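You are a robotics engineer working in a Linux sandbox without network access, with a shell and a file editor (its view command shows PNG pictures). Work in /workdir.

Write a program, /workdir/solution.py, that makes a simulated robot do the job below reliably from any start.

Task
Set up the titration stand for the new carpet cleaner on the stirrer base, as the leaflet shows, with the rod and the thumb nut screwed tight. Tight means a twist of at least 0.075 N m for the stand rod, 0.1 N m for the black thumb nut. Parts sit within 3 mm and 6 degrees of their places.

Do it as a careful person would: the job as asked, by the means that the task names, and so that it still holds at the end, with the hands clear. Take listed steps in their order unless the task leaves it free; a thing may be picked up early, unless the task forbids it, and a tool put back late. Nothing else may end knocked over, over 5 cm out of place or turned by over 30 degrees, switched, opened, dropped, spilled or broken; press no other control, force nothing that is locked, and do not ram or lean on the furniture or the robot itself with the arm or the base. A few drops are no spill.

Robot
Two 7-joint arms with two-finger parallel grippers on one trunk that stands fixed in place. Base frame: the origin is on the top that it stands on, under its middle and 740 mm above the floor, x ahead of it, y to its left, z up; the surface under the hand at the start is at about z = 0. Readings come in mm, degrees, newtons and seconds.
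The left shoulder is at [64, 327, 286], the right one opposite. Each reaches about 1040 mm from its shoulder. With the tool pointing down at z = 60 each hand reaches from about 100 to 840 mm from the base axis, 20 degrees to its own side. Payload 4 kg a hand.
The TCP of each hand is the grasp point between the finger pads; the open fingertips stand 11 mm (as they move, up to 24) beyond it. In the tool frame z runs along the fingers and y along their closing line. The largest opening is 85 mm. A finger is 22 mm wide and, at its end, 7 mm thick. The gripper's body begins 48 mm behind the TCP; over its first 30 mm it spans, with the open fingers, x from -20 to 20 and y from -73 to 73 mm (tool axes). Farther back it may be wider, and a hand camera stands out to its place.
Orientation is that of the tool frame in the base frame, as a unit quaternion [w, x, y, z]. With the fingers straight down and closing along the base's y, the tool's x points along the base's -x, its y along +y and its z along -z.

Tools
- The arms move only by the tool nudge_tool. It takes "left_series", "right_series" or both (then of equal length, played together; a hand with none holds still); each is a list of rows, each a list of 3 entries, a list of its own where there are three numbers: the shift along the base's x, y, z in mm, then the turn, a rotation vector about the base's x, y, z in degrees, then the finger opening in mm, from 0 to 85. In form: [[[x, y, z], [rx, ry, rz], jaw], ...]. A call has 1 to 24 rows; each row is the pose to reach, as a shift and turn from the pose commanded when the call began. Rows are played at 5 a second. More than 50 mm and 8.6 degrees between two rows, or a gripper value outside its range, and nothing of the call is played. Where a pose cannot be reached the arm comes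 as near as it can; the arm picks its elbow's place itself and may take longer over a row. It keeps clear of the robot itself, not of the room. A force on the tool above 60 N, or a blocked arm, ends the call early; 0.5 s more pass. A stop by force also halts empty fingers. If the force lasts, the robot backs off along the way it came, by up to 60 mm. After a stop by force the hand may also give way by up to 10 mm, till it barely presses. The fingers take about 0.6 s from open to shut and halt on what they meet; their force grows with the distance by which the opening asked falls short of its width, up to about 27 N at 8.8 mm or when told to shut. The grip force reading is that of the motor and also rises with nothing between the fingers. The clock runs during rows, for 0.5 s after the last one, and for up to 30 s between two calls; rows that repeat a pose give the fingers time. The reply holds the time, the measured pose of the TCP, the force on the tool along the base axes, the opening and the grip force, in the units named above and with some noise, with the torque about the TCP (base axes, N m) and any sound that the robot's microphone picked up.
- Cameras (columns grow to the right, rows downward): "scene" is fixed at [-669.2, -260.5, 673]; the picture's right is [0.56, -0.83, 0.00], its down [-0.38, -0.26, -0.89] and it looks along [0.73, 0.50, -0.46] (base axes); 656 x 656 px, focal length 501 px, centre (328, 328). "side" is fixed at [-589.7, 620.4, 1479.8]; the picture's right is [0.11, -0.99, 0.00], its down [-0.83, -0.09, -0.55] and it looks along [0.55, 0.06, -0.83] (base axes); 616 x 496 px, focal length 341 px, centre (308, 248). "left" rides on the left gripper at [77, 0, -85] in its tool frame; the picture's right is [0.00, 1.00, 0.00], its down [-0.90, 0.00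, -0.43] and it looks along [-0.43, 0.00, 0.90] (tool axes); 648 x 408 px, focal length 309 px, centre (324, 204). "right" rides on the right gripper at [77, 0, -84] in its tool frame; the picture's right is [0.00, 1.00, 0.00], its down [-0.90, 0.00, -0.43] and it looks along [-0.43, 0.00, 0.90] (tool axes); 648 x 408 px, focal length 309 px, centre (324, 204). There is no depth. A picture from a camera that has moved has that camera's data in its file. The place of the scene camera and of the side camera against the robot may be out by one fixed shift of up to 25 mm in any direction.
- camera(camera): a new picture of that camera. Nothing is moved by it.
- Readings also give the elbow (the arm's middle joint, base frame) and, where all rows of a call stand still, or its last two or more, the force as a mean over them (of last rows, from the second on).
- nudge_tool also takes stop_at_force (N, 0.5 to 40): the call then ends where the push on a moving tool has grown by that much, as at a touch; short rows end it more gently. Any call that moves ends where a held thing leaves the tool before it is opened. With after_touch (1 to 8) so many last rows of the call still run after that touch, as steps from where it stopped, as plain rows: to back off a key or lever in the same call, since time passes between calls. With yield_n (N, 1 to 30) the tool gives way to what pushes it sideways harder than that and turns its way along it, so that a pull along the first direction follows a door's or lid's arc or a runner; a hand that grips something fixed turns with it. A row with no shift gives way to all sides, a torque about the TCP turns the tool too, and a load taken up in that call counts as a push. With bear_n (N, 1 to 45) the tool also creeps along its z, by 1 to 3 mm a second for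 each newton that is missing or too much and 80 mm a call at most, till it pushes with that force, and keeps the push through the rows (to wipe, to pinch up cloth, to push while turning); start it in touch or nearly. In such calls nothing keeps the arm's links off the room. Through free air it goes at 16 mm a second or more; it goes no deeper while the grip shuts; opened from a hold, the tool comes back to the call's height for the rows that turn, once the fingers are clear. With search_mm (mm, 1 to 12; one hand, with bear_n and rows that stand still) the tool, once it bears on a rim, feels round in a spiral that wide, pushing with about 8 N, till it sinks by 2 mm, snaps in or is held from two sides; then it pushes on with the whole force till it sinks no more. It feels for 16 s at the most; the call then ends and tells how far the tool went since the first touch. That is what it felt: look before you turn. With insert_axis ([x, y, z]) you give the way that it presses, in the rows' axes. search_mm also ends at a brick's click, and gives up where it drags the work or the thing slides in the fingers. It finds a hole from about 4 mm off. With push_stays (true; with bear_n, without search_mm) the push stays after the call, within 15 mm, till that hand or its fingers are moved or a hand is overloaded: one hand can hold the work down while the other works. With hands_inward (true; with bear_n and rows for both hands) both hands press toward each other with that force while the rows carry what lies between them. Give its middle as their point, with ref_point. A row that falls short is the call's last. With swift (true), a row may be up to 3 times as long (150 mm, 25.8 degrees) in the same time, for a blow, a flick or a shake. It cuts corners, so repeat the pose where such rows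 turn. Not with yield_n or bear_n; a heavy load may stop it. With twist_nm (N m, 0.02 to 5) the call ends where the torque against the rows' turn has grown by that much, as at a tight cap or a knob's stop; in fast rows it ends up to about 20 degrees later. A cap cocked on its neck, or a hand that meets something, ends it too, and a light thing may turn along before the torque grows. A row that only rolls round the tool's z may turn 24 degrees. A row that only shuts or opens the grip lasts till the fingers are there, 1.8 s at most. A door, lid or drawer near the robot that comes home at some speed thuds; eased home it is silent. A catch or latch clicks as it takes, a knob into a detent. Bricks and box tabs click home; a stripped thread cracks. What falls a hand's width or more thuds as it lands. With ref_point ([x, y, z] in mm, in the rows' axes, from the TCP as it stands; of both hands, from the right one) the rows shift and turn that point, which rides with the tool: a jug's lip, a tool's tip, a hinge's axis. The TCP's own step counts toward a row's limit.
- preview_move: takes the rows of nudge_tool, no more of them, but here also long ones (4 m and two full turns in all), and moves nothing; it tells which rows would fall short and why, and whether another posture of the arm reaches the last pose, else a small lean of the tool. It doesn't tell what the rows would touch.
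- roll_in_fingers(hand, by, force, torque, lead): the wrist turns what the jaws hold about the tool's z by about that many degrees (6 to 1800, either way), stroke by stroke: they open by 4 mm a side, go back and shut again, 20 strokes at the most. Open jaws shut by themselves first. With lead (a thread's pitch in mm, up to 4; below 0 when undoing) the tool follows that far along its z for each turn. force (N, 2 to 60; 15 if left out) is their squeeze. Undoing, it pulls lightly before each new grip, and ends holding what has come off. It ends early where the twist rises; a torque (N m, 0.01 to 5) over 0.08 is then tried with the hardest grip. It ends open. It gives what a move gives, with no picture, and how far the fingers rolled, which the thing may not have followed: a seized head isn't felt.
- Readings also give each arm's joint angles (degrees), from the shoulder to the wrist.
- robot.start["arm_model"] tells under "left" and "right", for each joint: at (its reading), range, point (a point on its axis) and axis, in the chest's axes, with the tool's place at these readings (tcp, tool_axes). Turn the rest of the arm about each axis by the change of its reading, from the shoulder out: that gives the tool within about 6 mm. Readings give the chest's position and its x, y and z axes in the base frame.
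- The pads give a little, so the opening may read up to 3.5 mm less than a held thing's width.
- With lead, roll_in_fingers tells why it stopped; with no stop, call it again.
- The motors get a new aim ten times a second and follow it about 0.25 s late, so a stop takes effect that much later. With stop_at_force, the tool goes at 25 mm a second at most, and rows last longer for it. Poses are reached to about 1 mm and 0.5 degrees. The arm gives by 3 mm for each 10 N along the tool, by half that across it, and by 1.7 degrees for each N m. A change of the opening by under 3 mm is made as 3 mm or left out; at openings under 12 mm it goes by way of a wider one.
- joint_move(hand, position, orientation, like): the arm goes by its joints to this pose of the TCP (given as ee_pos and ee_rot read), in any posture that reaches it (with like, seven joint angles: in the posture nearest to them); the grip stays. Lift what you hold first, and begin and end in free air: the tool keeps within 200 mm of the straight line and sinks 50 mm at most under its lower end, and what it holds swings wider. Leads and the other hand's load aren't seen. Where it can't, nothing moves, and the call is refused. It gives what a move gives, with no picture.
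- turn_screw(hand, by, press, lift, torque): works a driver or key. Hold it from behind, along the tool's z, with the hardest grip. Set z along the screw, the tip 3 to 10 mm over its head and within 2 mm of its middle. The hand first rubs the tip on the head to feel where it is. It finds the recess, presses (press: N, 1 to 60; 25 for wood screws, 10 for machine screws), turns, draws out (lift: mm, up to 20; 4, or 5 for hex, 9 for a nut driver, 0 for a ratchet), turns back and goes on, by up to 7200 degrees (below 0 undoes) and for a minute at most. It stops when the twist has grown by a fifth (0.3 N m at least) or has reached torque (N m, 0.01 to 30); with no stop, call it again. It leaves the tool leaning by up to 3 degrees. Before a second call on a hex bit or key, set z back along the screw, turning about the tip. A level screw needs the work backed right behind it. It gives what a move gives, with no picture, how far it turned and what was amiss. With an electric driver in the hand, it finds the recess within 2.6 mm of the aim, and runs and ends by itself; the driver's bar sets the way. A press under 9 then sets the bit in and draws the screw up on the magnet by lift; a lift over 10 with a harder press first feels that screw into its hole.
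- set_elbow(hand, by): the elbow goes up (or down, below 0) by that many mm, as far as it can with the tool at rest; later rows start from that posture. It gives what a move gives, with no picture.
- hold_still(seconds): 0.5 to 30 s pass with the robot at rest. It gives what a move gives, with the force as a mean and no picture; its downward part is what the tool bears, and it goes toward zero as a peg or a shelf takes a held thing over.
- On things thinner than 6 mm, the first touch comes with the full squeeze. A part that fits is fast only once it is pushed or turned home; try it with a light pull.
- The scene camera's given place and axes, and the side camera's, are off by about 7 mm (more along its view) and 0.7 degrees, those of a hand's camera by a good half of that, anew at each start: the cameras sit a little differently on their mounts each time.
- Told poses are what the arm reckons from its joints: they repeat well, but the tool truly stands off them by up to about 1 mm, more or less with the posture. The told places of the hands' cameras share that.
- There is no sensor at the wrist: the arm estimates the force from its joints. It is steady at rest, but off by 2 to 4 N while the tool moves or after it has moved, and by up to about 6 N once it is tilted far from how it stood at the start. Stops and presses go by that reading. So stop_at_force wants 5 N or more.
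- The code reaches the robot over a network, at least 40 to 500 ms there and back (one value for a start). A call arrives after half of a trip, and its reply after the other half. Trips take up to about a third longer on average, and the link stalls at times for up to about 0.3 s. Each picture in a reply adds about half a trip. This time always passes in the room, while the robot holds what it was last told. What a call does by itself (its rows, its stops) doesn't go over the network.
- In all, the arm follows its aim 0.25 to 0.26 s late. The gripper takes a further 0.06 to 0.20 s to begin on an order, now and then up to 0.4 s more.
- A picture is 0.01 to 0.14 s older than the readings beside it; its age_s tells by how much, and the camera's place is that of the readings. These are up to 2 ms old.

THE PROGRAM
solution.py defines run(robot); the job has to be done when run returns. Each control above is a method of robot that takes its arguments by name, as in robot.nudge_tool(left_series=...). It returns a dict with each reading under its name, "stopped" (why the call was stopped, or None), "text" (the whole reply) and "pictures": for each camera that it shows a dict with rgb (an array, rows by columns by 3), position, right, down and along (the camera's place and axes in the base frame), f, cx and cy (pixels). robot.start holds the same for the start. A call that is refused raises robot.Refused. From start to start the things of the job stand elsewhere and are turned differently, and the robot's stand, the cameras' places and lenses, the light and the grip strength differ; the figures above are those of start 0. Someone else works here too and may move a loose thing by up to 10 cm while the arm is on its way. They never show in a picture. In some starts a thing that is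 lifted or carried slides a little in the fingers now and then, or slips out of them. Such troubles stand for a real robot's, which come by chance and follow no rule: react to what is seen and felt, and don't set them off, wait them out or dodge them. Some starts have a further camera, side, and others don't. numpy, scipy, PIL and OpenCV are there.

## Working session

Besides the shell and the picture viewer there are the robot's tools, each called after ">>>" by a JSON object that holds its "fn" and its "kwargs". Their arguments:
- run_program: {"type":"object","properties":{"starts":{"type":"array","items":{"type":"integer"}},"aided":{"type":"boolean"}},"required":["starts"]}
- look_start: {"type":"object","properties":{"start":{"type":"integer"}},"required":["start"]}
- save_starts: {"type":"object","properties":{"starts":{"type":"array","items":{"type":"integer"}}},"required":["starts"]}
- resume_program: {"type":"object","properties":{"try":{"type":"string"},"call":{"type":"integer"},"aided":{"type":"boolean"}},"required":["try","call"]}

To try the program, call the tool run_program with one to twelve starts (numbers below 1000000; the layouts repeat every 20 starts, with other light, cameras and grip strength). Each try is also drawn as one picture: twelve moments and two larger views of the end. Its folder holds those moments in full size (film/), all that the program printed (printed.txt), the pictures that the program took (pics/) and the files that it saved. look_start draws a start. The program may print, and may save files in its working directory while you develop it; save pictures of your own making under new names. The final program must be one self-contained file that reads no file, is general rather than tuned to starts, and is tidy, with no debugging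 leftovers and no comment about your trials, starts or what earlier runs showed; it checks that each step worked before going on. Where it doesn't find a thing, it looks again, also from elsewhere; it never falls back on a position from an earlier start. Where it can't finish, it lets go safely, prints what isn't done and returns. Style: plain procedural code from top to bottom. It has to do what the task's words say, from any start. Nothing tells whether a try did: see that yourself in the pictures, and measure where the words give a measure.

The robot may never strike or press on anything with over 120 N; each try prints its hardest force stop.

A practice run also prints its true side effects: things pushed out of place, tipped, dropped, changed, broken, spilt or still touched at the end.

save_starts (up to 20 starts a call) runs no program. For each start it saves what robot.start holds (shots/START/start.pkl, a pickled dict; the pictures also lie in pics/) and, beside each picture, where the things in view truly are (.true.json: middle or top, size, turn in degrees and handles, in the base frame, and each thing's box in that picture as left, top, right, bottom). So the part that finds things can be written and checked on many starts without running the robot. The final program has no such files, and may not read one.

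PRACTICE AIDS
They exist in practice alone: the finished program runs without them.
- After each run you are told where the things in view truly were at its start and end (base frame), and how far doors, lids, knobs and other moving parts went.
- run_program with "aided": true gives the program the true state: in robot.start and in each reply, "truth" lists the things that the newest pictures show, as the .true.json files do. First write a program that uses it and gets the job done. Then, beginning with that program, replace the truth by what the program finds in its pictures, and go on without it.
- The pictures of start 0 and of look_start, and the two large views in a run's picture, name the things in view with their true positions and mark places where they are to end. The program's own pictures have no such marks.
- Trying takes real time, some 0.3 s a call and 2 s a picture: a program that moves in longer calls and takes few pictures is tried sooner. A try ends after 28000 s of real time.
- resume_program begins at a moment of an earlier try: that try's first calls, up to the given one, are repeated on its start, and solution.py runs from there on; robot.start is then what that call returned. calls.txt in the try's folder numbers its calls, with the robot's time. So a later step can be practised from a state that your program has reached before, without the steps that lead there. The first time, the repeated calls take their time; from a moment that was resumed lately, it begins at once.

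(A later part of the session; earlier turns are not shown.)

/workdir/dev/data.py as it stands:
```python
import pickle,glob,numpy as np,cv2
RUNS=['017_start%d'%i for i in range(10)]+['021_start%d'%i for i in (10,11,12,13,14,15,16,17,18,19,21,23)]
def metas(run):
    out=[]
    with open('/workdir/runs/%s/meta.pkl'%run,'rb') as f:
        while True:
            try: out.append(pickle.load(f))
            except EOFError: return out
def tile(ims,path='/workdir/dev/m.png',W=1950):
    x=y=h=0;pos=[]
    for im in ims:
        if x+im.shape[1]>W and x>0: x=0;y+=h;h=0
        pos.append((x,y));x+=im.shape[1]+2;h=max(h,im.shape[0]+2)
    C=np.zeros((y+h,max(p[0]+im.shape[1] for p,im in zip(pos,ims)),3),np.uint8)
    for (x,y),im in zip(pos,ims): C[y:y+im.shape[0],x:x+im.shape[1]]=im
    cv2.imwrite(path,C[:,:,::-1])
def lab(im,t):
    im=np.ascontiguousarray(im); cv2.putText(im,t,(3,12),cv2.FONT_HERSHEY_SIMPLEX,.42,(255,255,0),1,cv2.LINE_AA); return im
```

>>> {"fn": "run_program", "kwargs": {"starts": [60,61,62,63,64,65,66,67,68,69,70,71]}}

```text
start 60: the program ran to its end; ended at 453 s after 196 calls; force stops 0; side effects: none; picture: runs/036_start60/film.png
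truly, at the start (base frame, mm): titration beaker middle [290.0, 344.0, 41.0], turned 122.0 degrees; large stir bar middle [371.0, 148.0, 4.0], turned 110.0 degrees; long red spacer middle [371.0, 445.0, 41.0], turned 64.0 degrees; short black spacer middle [314.0, 195.0, 25.0], turned 165.0 degrees; electrode head middle [516.0, 259.0, 10.0], turned -11.0 degrees; temperature probe middle [7.0, -212.0, 78.0], turned -135.0 degrees; short burette middle [116.0, -109.0, 140.0], turned -135.0 degrees; burette arm middle [420.0, 77.0, 6.0], turned -88.0 degrees; burette funnel middle [78.0, -141.0, 98.0], turned -135.0 degrees; green cleaner vial middle [601.0, 325.0, 33.0], turned 134.0 degrees; yellow cleaner vial middle [572.0, 178.0, 33.0], turned -90.0 degrees; stand rod middle [149.0, -71.0, 98.0], turned -135.0 degrees; black thumb nut middle [44.0, -81.0, 10.0], turned 110.0 degrees; leaflet middle [576.0, -6.0, 133.0], turned -135.0 degrees; titration stirrer base middle [222.0, 68.0, 75.0], turned -135.0 degrees; light switch rocker middle [838.0, 82.0, 453.0], turned to 7.0 degrees (shut -7.0, open 7.0)
truly, at the end (base frame, mm): titration beaker middle [290.0, 344.0, 41.0], turned 122.0 degrees; long red spacer middle [371.0, 445.0, 41.0], turned 64.0 degrees; short black spacer middle [314.0, 195.0, 25.0], turned 165.0 degrees; electrode head middle [516.0, 259.0, 10.0], turned -11.0 degrees; plug-head pH electrode middle [42.0, -177.0, 77.0], turned -135.0 degrees; temperature probe middle [7.0, -212.0, 78.0], turned -135.0 degrees; short burette middle [116.0, -109.0, 140.0], turned -135.0 degrees; burette arm middle [420.0, 77.0, 6.0], turned -88.0 degrees; burette funnel middle [78.0, -141.0, 98.0], turned -135.0 degrees; yellow cleaner vial middle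 [572.0, 178.0, 33.0], turned -90.0 degrees; stand rod middle [358.0, 88.0, 38.0], turned 72.0 degrees; black thumb nut middle [44.0, -81.0, 10.0], turned 110.0 degrees
truly, parts that move: light switch rocker turns from -7 (shut) to 7 (open) degrees: 7 at the start, 7 to 7 on the way, 7 at the end
stand rod: stopped in row 5 (left hand): the held thing left the tool; the commanded pose is now the measured one
stand rod: the stand rod is not where it was
stand rod: no grip on the stand rod was found
stand rod: no grip on the stand rod was found
stand rod: no grip on the stand rod was found
stand rod: no grip on the stand rod was found
stand rod: no grip on the stand rod was found
stand rod: no grip on the stand rod was found
stand rod: no grip on the stand rod was found
stand rod: no grip on the stand rod was found
stand rod: no grip on the stand rod was found
stand rod: no grip on the stand rod was found
Stopped: the stand rod could not be set up.
Not done: stand rod, long red spacer, beaker, stir bar, electrode head, temperature probe, pH electrode, short black spacer, burette, burette arm, thumb nut, funnel, yellow vial, green vial.

start 61: the program ran to its end; ended at 1815 s after 717 calls; force stops 0; side effects: none; picture: runs/036_start61/film.png
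truly, at the start (base frame, mm): titration beaker middle [462.0, 296.0, 41.0], turned -43.0 degrees; large stir bar middle [428.0, -28.0, 4.0], turned -89.0 degrees; long red spacer middle [351.0, 208.0, 41.0], turned 2.0 degrees; short black spacer middle [178.0, 370.0, 25.0], turned 97.0 degrees; electrode head middle [366.0, 100.0, 10.0], turned -100.0 degrees; plug-head pH electrode middle [355.0, -445.0, 77.0], turned -90.0 degrees; temperature probe middle [355.0, -495.0, 78.0], turned -90.0 degrees; short burette middle [359.0, -345.0, 140.0], turned -90.0 degrees; burette arm middle [479.0, -135.0, 6.0], turned 0.0 degrees; burette funnel middle [355.0, -395.0, 98.0], turned -90.0 degrees; green cleaner vial middle [349.0, 383.0, 33.0], turned 58.0 degrees; yellow cleaner vial middle [285.0, 176.0, 33.0], turned -52.0 degrees; stand rod middle [355.0, -295.0, 98.0], turned -90.0 degrees; black thumb nut middle [433.0, -396.0, 10.0], turned 83.0 degrees; tissue box middle [615.0, -685.0, 85.0], turned -78.0 degrees; leaflet middle [618.0, -4.0, 133.0], turned -89.0 degrees
truly, at the end (base frame, mm): titration beaker middle [294.0, -145.0, 86.0], turned -91.0 degrees; large stir bar middle [296.0, -146.0, 53.0], turned -90.0 degrees; long red spacer middle [385.0, -146.0, 86.0], turned 62.0 degrees; short black spacer middle [386.0, -145.0, 171.0], turned -8.0 degrees; electrode head middle [334.0, -146.0, 136.0], turned -90.0 degrees; plug-head pH electrode middle [287.0, -132.0, 129.0], turned 76.0 degrees; temperature probe middle [288.0, -162.0, 130.0], turned -15.0 degrees; short burette middle [319.0, -146.0, 192.0], turned -90.0 degrees; burette arm middle [351.0, -146.0, 201.0], turned -90.0 degrees; burette funnel middle [314.0, -145.0, 278.0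], turned -45.0 degrees; green cleaner vial middle [253.0, -88.0, 78.0], turned -89.0 degrees; yellow cleaner vial middle [253.0, -203.0, 78.0], turned -89.0 degrees; stand rod middle [385.0, -145.0, 137.0], turned -116.0 degrees; black thumb nut middle [385.0, -145.0, 217.0], turned 34.0 degrees
truly, parts that move: light switch rocker turns from -7 (shut) to 7 (open) degrees: 7 at the start, 7 to 7 on the way, 7 at the end
The titration stand is set up.

start 62: the program ran to its end; ended at 1831 s after 826 calls; force stops 0; side effects: none; picture: runs/036_start62/film.png
truly, at the start (base frame, mm): titration beaker middle [365.0, 334.0, 41.0], turned 12.0 degrees; large stir bar middle [305.0, 44.0, 4.0], turned -113.0 degrees; long red spacer middle [151.0, 350.0, 41.0], turned -112.0 degrees; short black spacer middle [487.0, 271.0, 25.0], turned 32.0 degrees; electrode head middle [143.0, 167.0, 10.0], turned 117.0 degrees; plug-head pH electrode middle [355.0, -395.0, 77.0], turned -90.0 degrees; temperature probe middle [355.0, -445.0, 78.0], turned -90.0 degrees; short burette middle [359.0, -295.0, 140.0], turned -90.0 degrees; burette arm middle [442.0, 61.0, 6.0], turned -159.0 degrees; burette funnel middle [355.0, -345.0, 98.0], turned -90.0 degrees; green cleaner vial middle [373.0, 264.0, 33.0], turned 178.0 degrees; yellow cleaner vial middle [355.0, 405.0, 33.0], turned 38.0 degrees; stand rod middle [355.0, -245.0, 98.0], turned -90.0 degrees; black thumb nut middle [220.0, -259.0, 10.0], turned 174.0 degrees; leaflet middle [616.0, 75.0, 133.0], turned -90.0 degrees; titration stirrer base middle [308.0, -95.0, 75.0], turned -90.0 degrees
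truly, at the end (base frame, mm): titration beaker middle [295.0, -95.0, 86.0], turned -91.0 degrees; large stir bar middle [295.0, -93.0, 53.0], turned -90.0 degrees; long red spacer middle [385.0, -96.0, 86.0], turned -174.0 degrees; short black spacer middle [385.0, -95.0, 171.0], turned -43.0 degrees; electrode head middle [334.0, -95.0, 136.0], turned -90.0 degrees; plug-head pH electrode middle [287.0, -81.0, 129.0], turned 75.0 degrees; temperature probe middle [287.0, -110.0, 130.0], turned 0.0 degrees; short burette middle [318.0, -95.0, 192.0], turned -89.0 degrees; burette arm middle [350.0, -94.0, 201.0], turned 90.0 degrees; burette funnel middle [313.0, -94.0, 278.0], turned -45.0 degrees; green cleaner vial middle [251.0, -37.0, 78.0], turned -87.0 degrees; yellow cleaner vial middle [252.0, -153.0, 78.0], turned -88.0 degrees; stand rod middle [385.0, -95.0, 137.0], turned -115.0 degrees; black thumb nut middle [385.0, -95.0, 217.0], turned -168.0 degrees
truly, parts that move: light switch rocker turns from -7 (shut) to 7 (open) degrees: 7 at the start, 7 to 7 on the way, 7 at the end
long red spacer: the long red spacer is not where it was
The titration stand is set up.

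start 63: the program ran to its end; ended at 1492 s after 662 calls; force stops 0; side effects: none; picture: runs/036_start63/film.png
truly, at the start (base frame, mm): titration beaker middle [190.0, 270.0, 41.0], turned -31.0 degrees; long red spacer middle [151.0, -18.0, 41.0], turned 149.0 degrees; short black spacer middle [221.0, 67.0, 25.0], turned -95.0 degrees; electrode head middle [341.0, 166.0, 10.0], turned -69.0 degrees; plug-head pH electrode middle [355.0, -445.0, 77.0], turned -90.0 degrees; temperature probe middle [355.0, -495.0, 78.0], turned -90.0 degrees; short burette middle [359.0, -345.0, 140.0], turned -90.0 degrees; burette arm middle [376.0, 8.0, 6.0], turned 80.0 degrees; burette funnel middle [355.0, -395.0, 98.0], turned -90.0 degrees; green cleaner vial middle [555.0, 332.0, 33.0], turned 135.0 degrees; yellow cleaner vial middle [373.0, 264.0, 33.0], turned -115.0 degrees; stand rod middle [355.0, -295.0, 98.0], turned -90.0 degrees; black thumb nut middle [268.0, -417.0, 10.0], turned -120.0 degrees; leaflet middle [616.0, 25.0, 133.0], turned -90.0 degrees; titration stirrer base middle [308.0, -145.0, 75.0], turned -90.0 degrees; tissue box middle [615.0, -685.0, 85.0], turned -78.0 degrees
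truly, at the end (base frame, mm): titration beaker middle [295.0, -146.0, 86.0], turned -91.0 degrees; large stir bar middle [295.0, -144.0, 53.0], turned -90.0 degrees; long red spacer middle [386.0, -145.0, 86.0], turned -77.0 degrees; short black spacer middle [385.0, -146.0, 171.0], turned -139.0 degrees; electrode head middle [334.0, -146.0, 136.0], turned -90.0 degrees; plug-head pH electrode middle [286.0, -132.0, 129.0], turned 75.0 degrees; temperature probe middle [286.0, -162.0, 130.0], turned -15.0 degrees; short burette middle [318.0, -145.0, 192.0], turned -89.0 degrees; burette arm middle [349.0, -146.0, 201.0], turned 90.0 degrees; burette funnel middle [314.0, -145.0, 278.0], turned -45.0 degrees; green cleaner vial middle [253.0, -86.0, 78.0], turned -86.0 degrees; yellow cleaner vial middle [252.0, -204.0, 78.0], turned -88.0 degrees; stand rod middle [385.0, -145.0, 137.0], turned -114.0 degrees; black thumb nut middle [385.0, -145.0, 217.0], turned -120.0 degrees
truly, parts that move: light switch rocker turns from -7 (shut) to 7 (open) degrees: 7 at the start, 7 to 7 on the way, 7 at the end
The titration stand is set up.

start 64: the program ran to its end; ended at 1732 s after 812 calls; force stops 0; side effects: none; picture: runs/036_start64/film.png
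truly, at the start (base frame, mm): titration beaker middle [516.0, 359.0, 41.0], turned -72.0 degrees; large stir bar middle [283.0, 248.0, 4.0], turned -7.0 degrees; long red spacer middle [112.0, 239.0, 41.0], turned 73.0 degrees; short black spacer middle [402.0, 505.0, 25.0], turned 59.0 degrees; electrode head middle [476.0, 164.0, 10.0], turned -50.0 degrees; plug-head pH electrode middle [42.0, -177.0, 77.0], turned -135.0 degrees; temperature probe middle [7.0, -212.0, 78.0], turned -135.0 degrees; short burette middle [116.0, -109.0, 140.0], turned -135.0 degrees; burette arm middle [231.0, 402.0, 6.0], turned 21.0 degrees; burette funnel middle [78.0, -141.0, 98.0], turned -135.0 degrees; green cleaner vial middle [464.0, 410.0, 33.0], turned 59.0 degrees; yellow cleaner vial middle [311.0, 190.0, 33.0], turned -48.0 degrees; stand rod middle [148.0, -71.0, 98.0], turned -135.0 degrees; black thumb nut middle [355.0, -13.0, 10.0], turned 61.0 degrees; leaflet middle [559.0, -29.0, 133.0], turned -135.0 degrees; titration stirrer base middle [222.0, 68.0, 75.0], turned -135.0 degrees
truly, at the end (base frame, mm): titration beaker middle [214.0, 79.0, 86.0], turned -135.0 degrees; large stir bar middle [212.0, 79.0, 53.0], turned -129.0 degrees; long red spacer middle [276.0, 13.0, 86.0], turned 119.0 degrees; short black spacer middle [276.0, 13.0, 171.0], turned -38.0 degrees; electrode head middle [240.0, 50.0, 136.0], turned -135.0 degrees; plug-head pH electrode middle [217.0, 93.0, 129.0], turned -150.0 degrees; temperature probe middle [196.0, 72.0, 130.0], turned -131.0 degrees; short burette middle [228.0, 62.0, 192.0], turned -136.0 degrees; burette arm middle [250.0, 38.0, 201.0], turned 45.0 degrees; burette funnel middle [225.0, 64.0, 278.0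], turned -105.0 degrees; green cleaner vial middle [223.0, 148.0, 78.0], turned -136.0 degrees; yellow cleaner vial middle [140.0, 67.0, 78.0], turned -135.0 degrees; stand rod middle [276.0, 14.0, 137.0], turned -88.0 degrees; black thumb nut middle [276.0, 14.0, 217.0], turned 11.0 degrees; leaflet middle [559.0, -29.0, 133.0], turned -135.0 degrees
truly, parts that move: light switch rocker turns from -7 (shut) to 7 (open) degrees: 7 at the start, 7 to 7 on the way, 7 at the end
thumb nut: the thumb nut is not where it was
The titration stand is set up.

start 65: the program ran to its end; ended at 1608 s after 722 calls; force stops 0; side effects: none; picture: runs/036_start65/film.png
truly, at the start (base frame, mm): titration beaker middle [458.0, 469.0, 41.0], turned -128.0 degrees; large stir bar middle [627.0, 311.0, 4.0], turned 52.0 degrees; long red spacer middle [521.0, 170.0, 41.0], turned 73.0 degrees; short black spacer middle [437.0, 574.0, 25.0], turned 67.0 degrees; electrode head middle [664.0, 470.0, 10.0], turned 159.0 degrees; plug-head pH electrode middle [184.0, -35.0, 77.0], turned -135.0 degrees; temperature probe middle [149.0, -71.0, 78.0], turned -135.0 degrees; short burette middle [258.0, 32.0, 140.0], turned -135.0 degrees; burette arm middle [370.0, 18.0, 6.0], turned -146.0 degrees; burette funnel middle [219.0, 0.0, 98.0], turned -135.0 degrees; green cleaner vial middle [252.0, 428.0, 33.0], turned 156.0 degrees; yellow cleaner vial middle [563.0, 356.0, 33.0], turned -151.0 degrees; stand rod middle [290.0, 71.0, 98.0], turned -135.0 degrees; black thumb nut middle [205.0, 247.0, 10.0], turned 176.0 degrees; titration stirrer base middle [363.0, 210.0, 75.0], turned -135.0 degrees; leaflet middle [700.0, 113.0, 133.0], turned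 -135.0 degrees
truly, at the end (base frame, mm): titration beaker middle [353.0, 220.0, 86.0], turned -135.0 degrees; large stir bar middle [355.0, 220.0, 53.0], turned 47.0 degrees; long red spacer middle [417.0, 156.0, 86.0], turned 12.0 degrees; short black spacer middle [418.0, 155.0, 171.0], turned 6.0 degrees; electrode head middle [381.0, 191.0, 136.0], turned -135.0 degrees; plug-head pH electrode middle [358.0, 234.0, 129.0], turned 31.0 degrees; temperature probe middle [336.0, 214.0, 130.0], turned -75.0 degrees; short burette middle [370.0, 203.0, 192.0], turned -135.0 degrees; burette arm middle [392.0, 180.0, 201.0], turned -135.0 degrees; burette funnel middle [367.0, 206.0, 278.0], turned -106.0 degrees; green cleaner vial middle [364.0, 290.0, 78.0], turned -135.0 degrees; yellow cleaner vial middle [282.0, 208.0, 78.0], turned -135.0 degrees; stand rod middle [417.0, 156.0, 137.0], turned -61.0 degrees; black thumb nut middle [417.0, 156.0, 217.0], turned 173.0 degrees; tissue box middle [198.0, -389.0, 85.0], turned -123.0 degrees
truly, parts that move: light switch rocker turns from -7 (shut) to 7 (open) degrees: 7 at the start, 7 to 7 on the way, 7 at the end
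The titration stand is set up.

start 66: the program ran to its end; ended at 1420 s after 652 calls; force stops 0; side effects: none; picture: runs/036_start66/film.png
truly, at the start (base frame, mm): titration beaker middle [348.0, 436.0, 41.0], turned 48.0 degrees; large stir bar middle [582.0, 454.0, 4.0], turned -69.0 degrees; long red spacer middle [484.0, 510.0, 41.0], turned -90.0 degrees; short black spacer middle [668.0, 640.0, 25.0], turned 72.0 degrees; electrode head middle [580.0, 329.0, 10.0], turned 58.0 degrees; plug-head pH electrode middle [184.0, -35.0, 77.0], turned -135.0 degrees; temperature probe middle [149.0, -71.0, 78.0], turned -135.0 degrees; short burette middle [258.0, 32.0, 140.0], turned -135.0 degrees; burette arm middle [483.0, 279.0, 6.0], turned -116.0 degrees; burette funnel middle [219.0, 0.0, 98.0], turned -135.0 degrees; green cleaner vial middle [688.0, 347.0, 33.0], turned 78.0 degrees; yellow cleaner vial middle [710.0, 504.0, 33.0], turned -37.0 degrees; stand rod middle [290.0, 71.0, 98.0], turned -135.0 degrees; black thumb nut middle [493.0, 116.0, 10.0], turned 6.0 degrees; titration stirrer base middle [363.0, 210.0, 75.0], turned -135.0 degrees; leaflet middle [700.0, 113.0, 133.0], turned -135.0 degrees
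truly, at the end (base frame, mm): titration beaker middle [353.0, 218.0, 86.0], turned -135.0 degrees; large stir bar middle [353.0, 219.0, 53.0], turned 45.0 degrees; long red spacer middle [418.0, 155.0, 86.0], turned -150.0 degrees; short black spacer middle [418.0, 155.0, 171.0], turned 12.0 degrees; electrode head middle [381.0, 192.0, 136.0], turned -135.0 degrees; plug-head pH electrode middle [359.0, 236.0, 129.0], turned 30.0 degrees; temperature probe middle [336.0, 215.0, 130.0], turned -60.0 degrees; short burette middle [370.0, 203.0, 192.0], turned -135.0 degrees; burette arm middle [393.0, 181.0, 201.0], turned -135.0 degrees; burette funnel middle [367.0, 207.0, 278.0], turned -105.0 degrees; green cleaner vial middle [364.0, 290.0, 78.0], turned -134.0 degrees; yellow cleaner vial middle [281.0, 208.0, 78.0], turned -136.0 degrees; black thumb nut middle [417.0, 155.0, 217.0], turned -74.0 degrees; tissue box middle [198.0, -389.0, 85.0], turned -123.0 degrees
truly, parts that move: light switch rocker turns from -7 (shut) to 7 (open) degrees: 7 at the start, 7 to 7 on the way, 7 at the end
The titration stand is set up.

start 67: the program ran to its end; ended at 1460 s after 681 calls; force stops 0; side effects: none; picture: runs/036_start67/film.png
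truly, at the start (base frame, mm): titration beaker middle [795.0, 417.0, 41.0], turned -164.0 degrees; long red spacer middle [562.0, 180.0, 41.0], turned -38.0 degrees; short black spacer middle [708.0, 387.0, 25.0], turned -166.0 degrees; electrode head middle [532.0, 316.0, 10.0], turned -179.0 degrees; plug-head pH electrode middle [184.0, -35.0, 77.0], turned -135.0 degrees; temperature probe middle [148.0, -71.0, 78.0], turned -135.0 degrees; short burette middle [258.0, 32.0, 140.0], turned -135.0 degrees; burette arm middle [378.0, 428.0, 6.0], turned 57.0 degrees; burette funnel middle [219.0, 0.0, 98.0], turned -135.0 degrees; green cleaner vial middle [622.0, 394.0, 33.0], turned 44.0 degrees; yellow cleaner vial middle [611.0, 462.0, 33.0], turned -119.0 degrees; stand rod middle [290.0, 71.0, 98.0], turned -135.0 degrees; black thumb nut middle [381.0, 33.0, 10.0], turned -86.0 degrees; titration stirrer base middle [363.0, 210.0, 75.0], turned -135.0 degrees; leaflet middle [701.0, 113.0, 133.0], turned -135.0 degrees
truly, at the end (base frame, mm): titration beaker middle [354.0, 220.0, 86.0], turned -134.0 degrees; large stir bar middle [352.0, 220.0, 53.0], turned 43.0 degrees; long red spacer middle [418.0, 155.0, 86.0], turned -23.0 degrees; short black spacer middle [417.0, 155.0, 171.0], turned 165.0 degrees; electrode head middle [381.0, 192.0, 136.0], turned -135.0 degrees; plug-head pH electrode middle [358.0, 235.0, 129.0], turned 31.0 degrees; temperature probe middle [337.0, 214.0, 130.0], turned -74.0 degrees; short burette middle [370.0, 204.0, 192.0], turned -135.0 degrees; burette arm middle [393.0, 180.0, 201.0], turned 45.0 degrees; burette funnel middle [367.0, 206.0, 278.0], turned -89.0 degrees; green cleaner vial middle [364.0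, 290.0, 78.0], turned -135.0 degrees; yellow cleaner vial middle [283.0, 209.0, 78.0], turned -135.0 degrees; black thumb nut middle [417.0, 156.0, 217.0], turned -122.0 degrees; tissue box middle [198.0, -389.0, 85.0], turned -123.0 degrees
truly, parts that move: light switch rocker turns from -7 (shut) to 7 (open) degrees: 7 at the start, 7 to 7 on the way, 7 at the end
The titration stand is set up.

start 68: the program ran to its end; ended at 670 s after 248 calls; force stops 0; side effects: none; picture: runs/036_start68/film.png
truly, at the start (base frame, mm): titration beaker middle [343.0, 226.0, 41.0], turned -93.0 degrees; long red spacer middle [401.0, 353.0, 41.0], turned 13.0 degrees; short black spacer middle [195.0, 235.0, 25.0], turned -173.0 degrees; electrode head middle [494.0, 176.0, 10.0], turned -159.0 degrees; plug-head pH electrode middle [42.0, -177.0, 77.0], turned -135.0 degrees; temperature probe middle [7.0, -212.0, 78.0], turned -135.0 degrees; short burette middle [116.0, -109.0, 140.0], turned -135.0 degrees; burette arm middle [420.0, 472.0, 6.0], turned -111.0 degrees; burette funnel middle [78.0, -141.0, 98.0], turned -135.0 degrees; green cleaner vial middle [597.0, 200.0, 33.0], turned -1.0 degrees; yellow cleaner vial middle [673.0, 278.0, 33.0], turned 119.0 degrees; stand rod middle [149.0, -71.0, 98.0], turned -135.0 degrees; black thumb nut middle [374.0, 18.0, 10.0], turned 152.0 degrees; leaflet middle [545.0, -42.0, 133.0], turned -136.0 degrees; titration stirrer base middle [222.0, 68.0, 75.0], turned -135.0 degrees
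truly, at the end (base frame, mm): titration beaker middle [212.0, 78.0, 86.0], turned -134.0 degrees; large stir bar middle [70.0, -71.0, 4.0], turned 34.0 degrees; long red spacer middle [277.0, 14.0, 86.0], turned 58.0 degrees; short black spacer middle [195.0, 235.0, 25.0], turned -173.0 degrees; electrode head middle [494.0, 176.0, 10.0], turned -159.0 degrees; plug-head pH electrode middle [42.0, -177.0, 77.0], turned -135.0 degrees; temperature probe middle [7.0, -212.0, 78.0], turned -135.0 degrees; short burette middle [116.0, -109.0, 140.0], turned -135.0 degrees; burette arm middle [420.0, 472.0, 6.0], turned -111.0 degrees; burette funnel middle [78.0, -141.0, 98.0], turned -135.0 degrees; green cleaner vial middle [597.0, 200.0, 33.0], turned -1.0 degrees; yellow cleaner vial middle [673.0, 278.0, 33.0], turned 119.0 degrees; stand rod middle [276.0, 14.0, 137.0], turned -85.0 degrees; black thumb nut middle [374.0, 18.0, 10.0], turned 152.0 degrees; leaflet middle [545.0, -42.0, 133.0], turned -136.0 degrees
truly, parts that move: light switch rocker turns from -7 (shut) to 7 (open) degrees: 7 at the start, 7 to 7 on the way, 7 at the end
stir bar: the stir bar is not where it was
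stir bar: no grip on the stir bar was found
stir bar: no grip on the stir bar was found
stir bar: no grip on the stir bar was found
stir bar: no grip on the stir bar was found
stir bar: no grip on the stir bar was found
stir bar: no grip on the stir bar was found
stir bar: no grip on the stir bar was found
stir bar: no grip on the stir bar was found
stir bar: no grip on the stir bar was found
stir bar: no grip on the stir bar was found
stir bar: no grip on the stir bar was found
Stopped: the stir bar could not be set up.
Not done: stir bar, electrode head, temperature probe, pH electrode, short black spacer, burette, burette arm, thumb nut, funnel, yellow vial, green vial.

start 69: the program ran to its end; ended at 1397 s after 646 calls; force stops 0; side effects: none; picture: runs/036_start69/film.png
truly, at the start (base frame, mm): titration beaker middle [430.0, 585.0, 41.0], turned -162.0 degrees; large stir bar middle [479.0, 27.0, 4.0], turned 169.0 degrees; long red spacer middle [669.0, 458.0, 41.0], turned -42.0 degrees; short black spacer middle [491.0, 350.0, 25.0], turned -52.0 degrees; electrode head middle [561.0, 279.0, 10.0], turned -130.0 degrees; plug-head pH electrode middle [184.0, -35.0, 77.0], turned -135.0 degrees; temperature probe middle [148.0, -71.0, 78.0], turned -135.0 degrees; short burette middle [258.0, 32.0, 140.0], turned -135.0 degrees; burette arm middle [305.0, 405.0, 6.0], turned 11.0 degrees; burette funnel middle [219.0, 0.0, 98.0], turned -135.0 degrees; green cleaner vial middle [501.0, 417.0, 33.0], turned -139.0 degrees; yellow cleaner vial middle [650.0, 306.0, 33.0], turned -56.0 degrees; stand rod middle [290.0, 71.0, 98.0], turned -135.0 degrees; black thumb nut middle [160.0, 140.0, 10.0], turned -119.0 degrees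; titration stirrer base middle [363.0, 210.0, 75.0], turned -135.0 degrees; leaflet middle [753.0, 170.0, 133.0], turned -134.0 degrees
truly, at the end (base frame, mm): titration beaker middle [353.0, 219.0, 86.0], turned -134.0 degrees; large stir bar middle [354.0, 219.0, 53.0], turned 45.0 degrees; long red spacer middle [418.0, 156.0, 86.0], turned -118.0 degrees; short black spacer middle [418.0, 155.0, 171.0], turned -156.0 degrees; electrode head middle [381.0, 191.0, 136.0], turned -135.0 degrees; plug-head pH electrode middle [358.0, 234.0, 129.0], turned 31.0 degrees; temperature probe middle [337.0, 214.0, 130.0], turned -76.0 degrees; short burette middle [370.0, 203.0, 192.0], turned -135.0 degrees; burette arm middle [393.0, 180.0, 201.0], turned -135.0 degrees; burette funnel middle [368.0, 206.0, 278.0], turned -106.0 degrees; green cleaner vial middle [364.0, 290.0, 78.0], turned -136.0 degrees; yellow cleaner vial middle [283.0, 209.0, 78.0], turned -136.0 degrees; stand rod middle [417.0, 155.0, 137.0], turned -54.0 degrees; black thumb nut middle [417.0, 155.0, 217.0], turned -122.0 degrees; tissue box middle [198.0, -389.0, 85.0], turned -123.0 degrees
truly, parts that move: light switch rocker turns from -7 (shut) to 7 (open) degrees: 7 at the start, 7 to 7 on the way, 7 at the end
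The titration stand is set up.

start 70: the program ran to its end; ended at 1866 s after 971 calls; force stops 0; side effects: none; picture: runs/036_start70/film.png
truly, at the start (base frame, mm): titration beaker middle [380.0, 256.0, 41.0], turned 88.0 degrees; long red spacer middle [346.0, 346.0, 41.0], turned 26.0 degrees; short black spacer middle [112.0, 228.0, 25.0], turned 175.0 degrees; electrode head middle [388.0, 81.0, 10.0], turned -113.0 degrees; plug-head pH electrode middle [355.0, -395.0, 77.0], turned -90.0 degrees; temperature probe middle [355.0, -445.0, 78.0], turned -90.0 degrees; short burette middle [359.0, -295.0, 140.0], turned -90.0 degrees; burette arm middle [138.0, 146.0, 6.0], turned 156.0 degrees; burette funnel middle [355.0, -345.0, 98.0], turned -90.0 degrees; green cleaner vial middle [311.0, 236.0, 33.0], turned -60.0 degrees; yellow cleaner vial middle [168.0, 415.0, 33.0], turned -21.0 degrees; stand rod middle [355.0, -245.0, 98.0], turned -90.0 degrees; black thumb nut middle [508.0, -201.0, 10.0], turned -145.0 degrees; leaflet middle [615.0, 78.0, 133.0], turned -89.0 degrees; titration stirrer base middle [308.0, -95.0, 75.0], turned -90.0 degrees; light switch rocker middle [735.0, 350.0, 453.0], turned to 7.0 degrees (shut -7.0, open 7.0)
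truly, at the end (base frame, mm): titration beaker middle [295.0, -95.0, 86.0], turned -90.0 degrees; large stir bar middle [294.0, -93.0, 53.0], turned 90.0 degrees; long red spacer middle [385.0, -95.0, 86.0], turned -93.0 degrees; short black spacer middle [386.0, -94.0, 171.0], turned -171.0 degrees; electrode head middle [333.0, -95.0, 136.0], turned -90.0 degrees; plug-head pH electrode middle [286.0, -80.0, 129.0], turned 76.0 degrees; temperature probe middle [285.0, -111.0, 130.0], turned 10.0 degrees; short burette middle [317.0, -94.0, 192.0], turned -90.0 degrees; burette arm middle [349.0, -95.0, 201.0], turned 89.0 degrees; burette funnel middle [313.0, -94.0, 278.0], turned -30.0 degrees; green cleaner vial middle [252.0, -37.0, 78.0], turned -89.0 degrees; stand rod middle [385.0, -95.0, 137.0], turned -117.0 degrees; black thumb nut middle [385.0, -95.0, 217.0], turned 161.0 degrees
truly, parts that move: light switch rocker turns from -7 (shut) to 7 (open) degrees: 7 at the start, 7 to 7 on the way, 7 at the end
electrode head: the electrode head does not go down
The titration stand is set up.

start 71: the program ran to its end; ended at 1428 s after 654 calls; force stops 0; side effects: none; picture: runs/036_start71/film.png
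truly, at the start (base frame, mm): titration beaker middle [605.0, 297.0, 41.0], turned -17.0 degrees; long red spacer middle [812.0, 493.0, 41.0], turned 67.0 degrees; short black spacer middle [502.0, 239.0, 25.0], turned -60.0 degrees; electrode head middle [680.0, 510.0, 10.0], turned 7.0 degrees; plug-head pH electrode middle [184.0, -35.0, 77.0], turned -135.0 degrees; temperature probe middle [148.0, -71.0, 78.0], turned -135.0 degrees; short burette middle [258.0, 32.0, 140.0], turned -135.0 degrees; burette arm middle [499.0, 488.0, 6.0], turned 125.0 degrees; burette funnel middle [219.0, 0.0, 98.0], turned -135.0 degrees; green cleaner vial middle [453.0, 401.0, 33.0], turned 119.0 degrees; yellow cleaner vial middle [452.0, 326.0, 33.0], turned 63.0 degrees; stand rod middle [290.0, 71.0, 98.0], turned -135.0 degrees; black thumb nut middle [326.0, -87.0, 10.0], turned 105.0 degrees; leaflet middle [698.0, 123.0, 133.0], turned -136.0 degrees; titration stirrer base middle [363.0, 210.0, 75.0], turned -135.0 degrees
truly, at the end (base frame, mm): titration beaker middle [354.0, 219.0, 86.0], turned -135.0 degrees; large stir bar middle [355.0, 221.0, 53.0], turned 44.0 degrees; long red spacer middle [418.0, 155.0, 86.0], turned -3.0 degrees; short black spacer middle [418.0, 155.0, 171.0], turned -136.0 degrees; electrode head middle [381.0, 192.0, 136.0], turned -136.0 degrees; plug-head pH electrode middle [358.0, 235.0, 129.0], turned 30.0 degrees; temperature probe middle [337.0, 215.0, 130.0], turned -75.0 degrees; short burette middle [370.0, 203.0, 192.0], turned -136.0 degrees; burette arm middle [392.0, 180.0, 201.0], turned 44.0 degrees; burette funnel middle [367.0, 207.0, 278.0], turned -105.0 degrees; green cleaner vial middle [363.0, 290.0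, 78.0], turned -137.0 degrees; yellow cleaner vial middle [282.0, 208.0, 78.0], turned -134.0 degrees; stand rod middle [417.0, 155.0, 137.0], turned -54.0 degrees; tissue box middle [198.0, -389.0, 85.0], turned -123.0 degrees
truly, parts that move: light switch rocker turns from -7 (shut) to 7 (open) degrees: 7 at the start, 7 to 7 on the way, 7 at the end
The titration stand is set up.
```

```bash
cd /workdir; ls runs/036_start60 runs/036_start60/film; ls runs/036_start60/pics | tail -15; tail -45 runs/036_start60/calls.txt | tr '\n' ';'; cmp solution.py runs/036_start60/solution.py && echo same
```

```text
runs/036_start60:
calls.txt
film
film.png
pics
printed.txt
solution.py

runs/036_start60/film:
00_0s.png
01_17s.png
02_45s.png
03_63s.png
04_98s.png
05_117s.png
06_148s.png
07_197s.png
08_248s.png
09_301s.png
10_377s.png
11_453s.png
208_right.png
212_right.json
212_right.png
215_right.json
215_right.png
218_right.json
218_right.png
222_right.json
222_right.png
225_right.json
225_right.png
228_right.json
228_right.png
231_right.json
231_right.png
152 336.2 s hold_still;153 336.4 s camera;154 337.9 s nudge_tool;155 339.8 s nudge_tool;156 340.8 s nudge_tool;157 342.1 s nudge_tool;158 343.9 s nudge_tool;159 344.8 s nudge_tool;160 346.1 s nudge_tool;161 348.0 s nudge_tool;162 348.9 s nudge_tool;163 350.2 s nudge_tool;164 352.1 s nudge_tool;165 353.0 s nudge_tool;166 354.3 s nudge_tool;167 357.5 s nudge_tool;168 358.9 s nudge_tool;169 360.4 s nudge_tool;170 361.6 s hold_still;171 361.8 s camera;172 369.6 s joint_move;173 370.8 s hold_still;174 371.0 s camera;175 376.5 s joint_move;176 377.7 s hold_still;177 378.0 s camera;178 383.5 s joint_move;179 384.7 s hold_still;180 384.9 s camera;181 390.5 s joint_move;182 391.7 s hold_still;183 391.9 s camera;184 400.5 s joint_move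;185 401.7 s hold_still;186 402.0 s camera;187 407.3 s joint_move;188 408.5 s hold_still;189 408.7 s camera;190 412.1 s joint_move;191 413.3 s hold_still;192 413.5 s camera;193 418.3 s joint_move;194 419.6 s hold_still;195 419.8 s camera;196 452.9 s joint_move;same
```

View /workdir/runs/036_start60/film.png

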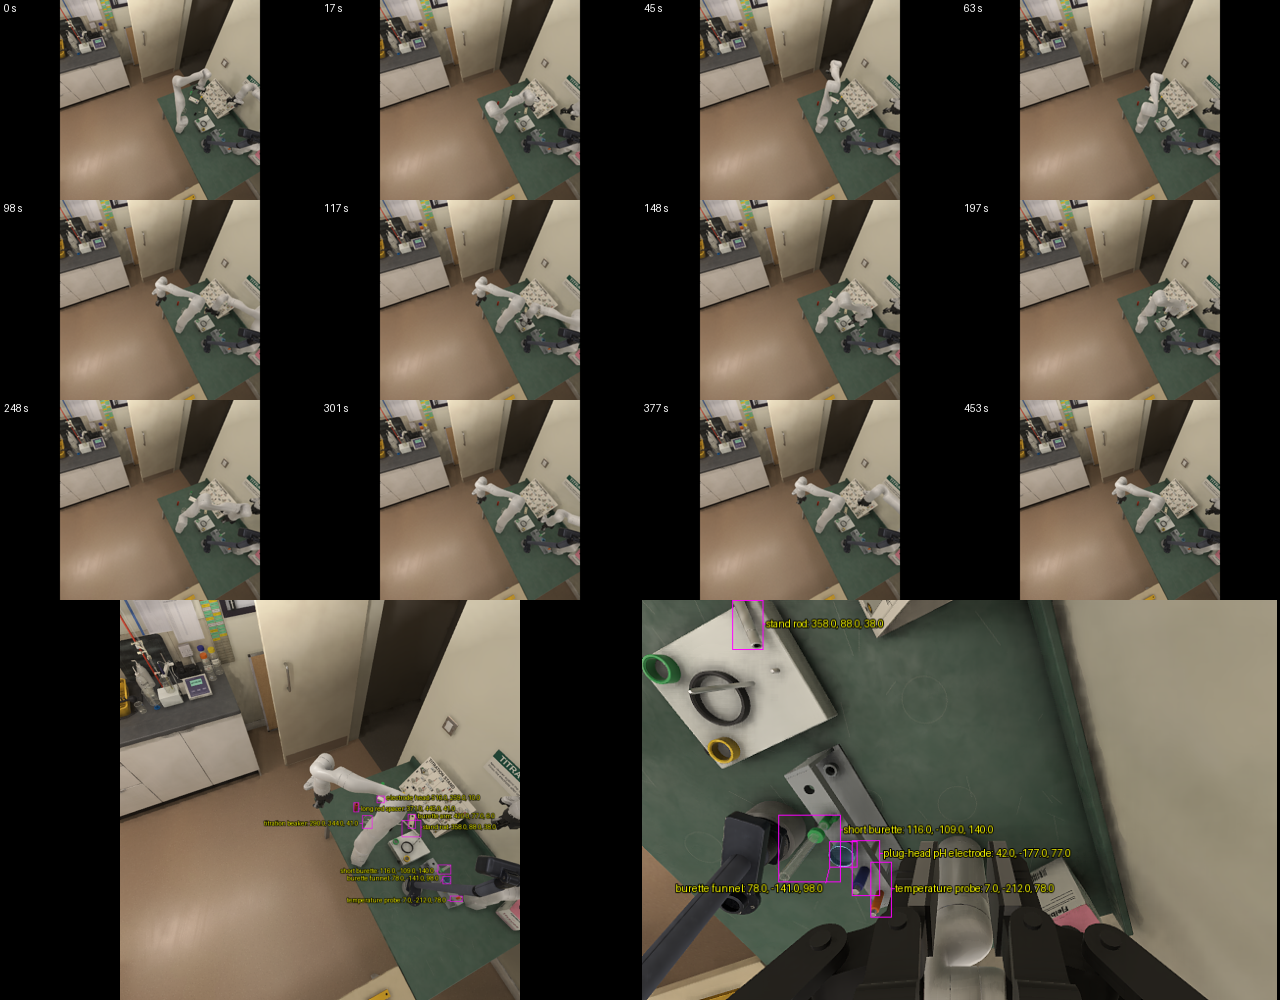

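```bash
cd /workdir; sed -n '75,156p' runs/036_start60/calls.txt | tr '\n' ';'; echo; ls runs/036_start60/pics/*.png | xargs -n1 basename | tr '\n' ' '; cat /tmp/w/v1.py
```

```text
75 153.3 s camera;76 156.1 s joint_move;77 157.3 s hold_still;78 157.5 s camera;79 161.3 s joint_move;80 162.5 s hold_still;81 162.8 s camera;82 167.9 s joint_move;83 169.2 s hold_still;84 169.4 s camera;85 197.0 s nudge_tool;86 206.3 s joint_move;87 207.5 s hold_still;88 207.7 s camera;89 208.8 s nudge_tool;90 210.0 s hold_still;91 210.2 s camera;92 211.3 s nudge_tool;93 214.8 s nudge_tool;94 216.5 s nudge_tool;95 217.7 s hold_still;96 217.9 s camera;97 219.6 s nudge_tool;98 220.9 s nudge_tool;99 222.0 s nudge_tool;100 228.3 s joint_move;101 229.5 s hold_still;102 229.7 s camera;103 235.2 s joint_move;104 236.5 s hold_still;105 236.7 s camera;106 246.8 s joint_move;107 248.0 s hold_still;108 248.2 s camera;109 251.5 s joint_move;110 252.7 s hold_still;111 252.9 s camera;112 255.6 s joint_move;113 256.8 s hold_still;114 257.1 s camera;115 260.4 s joint_move;116 261.6 s hold_still;117 261.9 s camera;118 264.1 s joint_move;119 272.4 s joint_move;120 273.6 s hold_still;121 273.8 s camera;122 275.4 s joint_move;123 280.0 s joint_move;124 284.5 s joint_move;125 291.0 s joint_move;126 292.2 s hold_still;127 292.4 s camera;128 294.6 s nudge_tool;129 301.3 s joint_move;130 302.5 s hold_still;131 302.7 s camera;132 303.8 s nudge_tool;133 305.0 s hold_still;134 305.2 s camera;135 306.3 s nudge_tool;136 309.8 s nudge_tool;137 311.7 s nudge_tool;138 312.9 s hold_still;139 313.1 s camera;140 315.1 s nudge_tool;141 316.4 s hold_still;142 316.6 s camera;143 319.1 s joint_move;144 320.7 s joint_move;145 321.9 s hold_still;146 322.1 s camera;147 323.3 s nudge_tool;148 324.6 s nudge_tool;149 329.3 s nudge_tool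;150 334.1 s nudge_tool;151 335.0 s nudge_tool;152 336.2 s hold_still;153 336.4 s camera;154 337.9 s nudge_tool;155 339.8 s nudge_tool;156 340.8 s nudge_tool;
000_left.png 000_right.png 000_scene.png 000_side.png 011_left.png 016_left.png 020_left.png 023_left.png 027_left.png 031_left.png 034_left.png 038_left.png 043_left.png 050_right.png 054_right.png 057_right.png 061_right.png 065_right.png 069_right.png 074_right.png 078_right.png 082_right.png 089_left.png 093_left.png 096_left.png 100_left.png 103_left.png 107_left.png 113_left.png 116_left.png 121_left.png 128_left.png 132_left.png 136_left.png 139_left.png 142_left.png 146_left.png 150_left.png 157_right.png 162_right.png 165_right.png 170_right.png 173_right.png 178_right.png 186_right.png 205_right.png 208_right.png 212_right.png 215_right.png 218_right.png 222_right.png 225_right.png 228_right.png 231_right.png import sys; sys.path.insert(0,'/workdir/dev')
from data import *
ims=[]
for p in sys.argv[1:]:
    r,n=p.split(':'); f=glob.glob('/workdir/runs/%s/pics/%s_*.png'%(r,n))[0]
    ims.append(lab(cv2.imread(f)[:,:,::-1].copy(),p))
tile(ims)
```

```bash
cd /workdir; python3 /tmp/w/v1.py $(for n in 113 116 121 128 132 136 139 142 146 150 157 162; do echo 036_start60:$n; done); cp dev/m.png dev/m1.png; python3 /tmp/w/v1.py $(for n in 165 170 173 178 186 205 208 212 215 218 222 231; do echo 036_start60:$n; done)
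```

```text
(no output)
```

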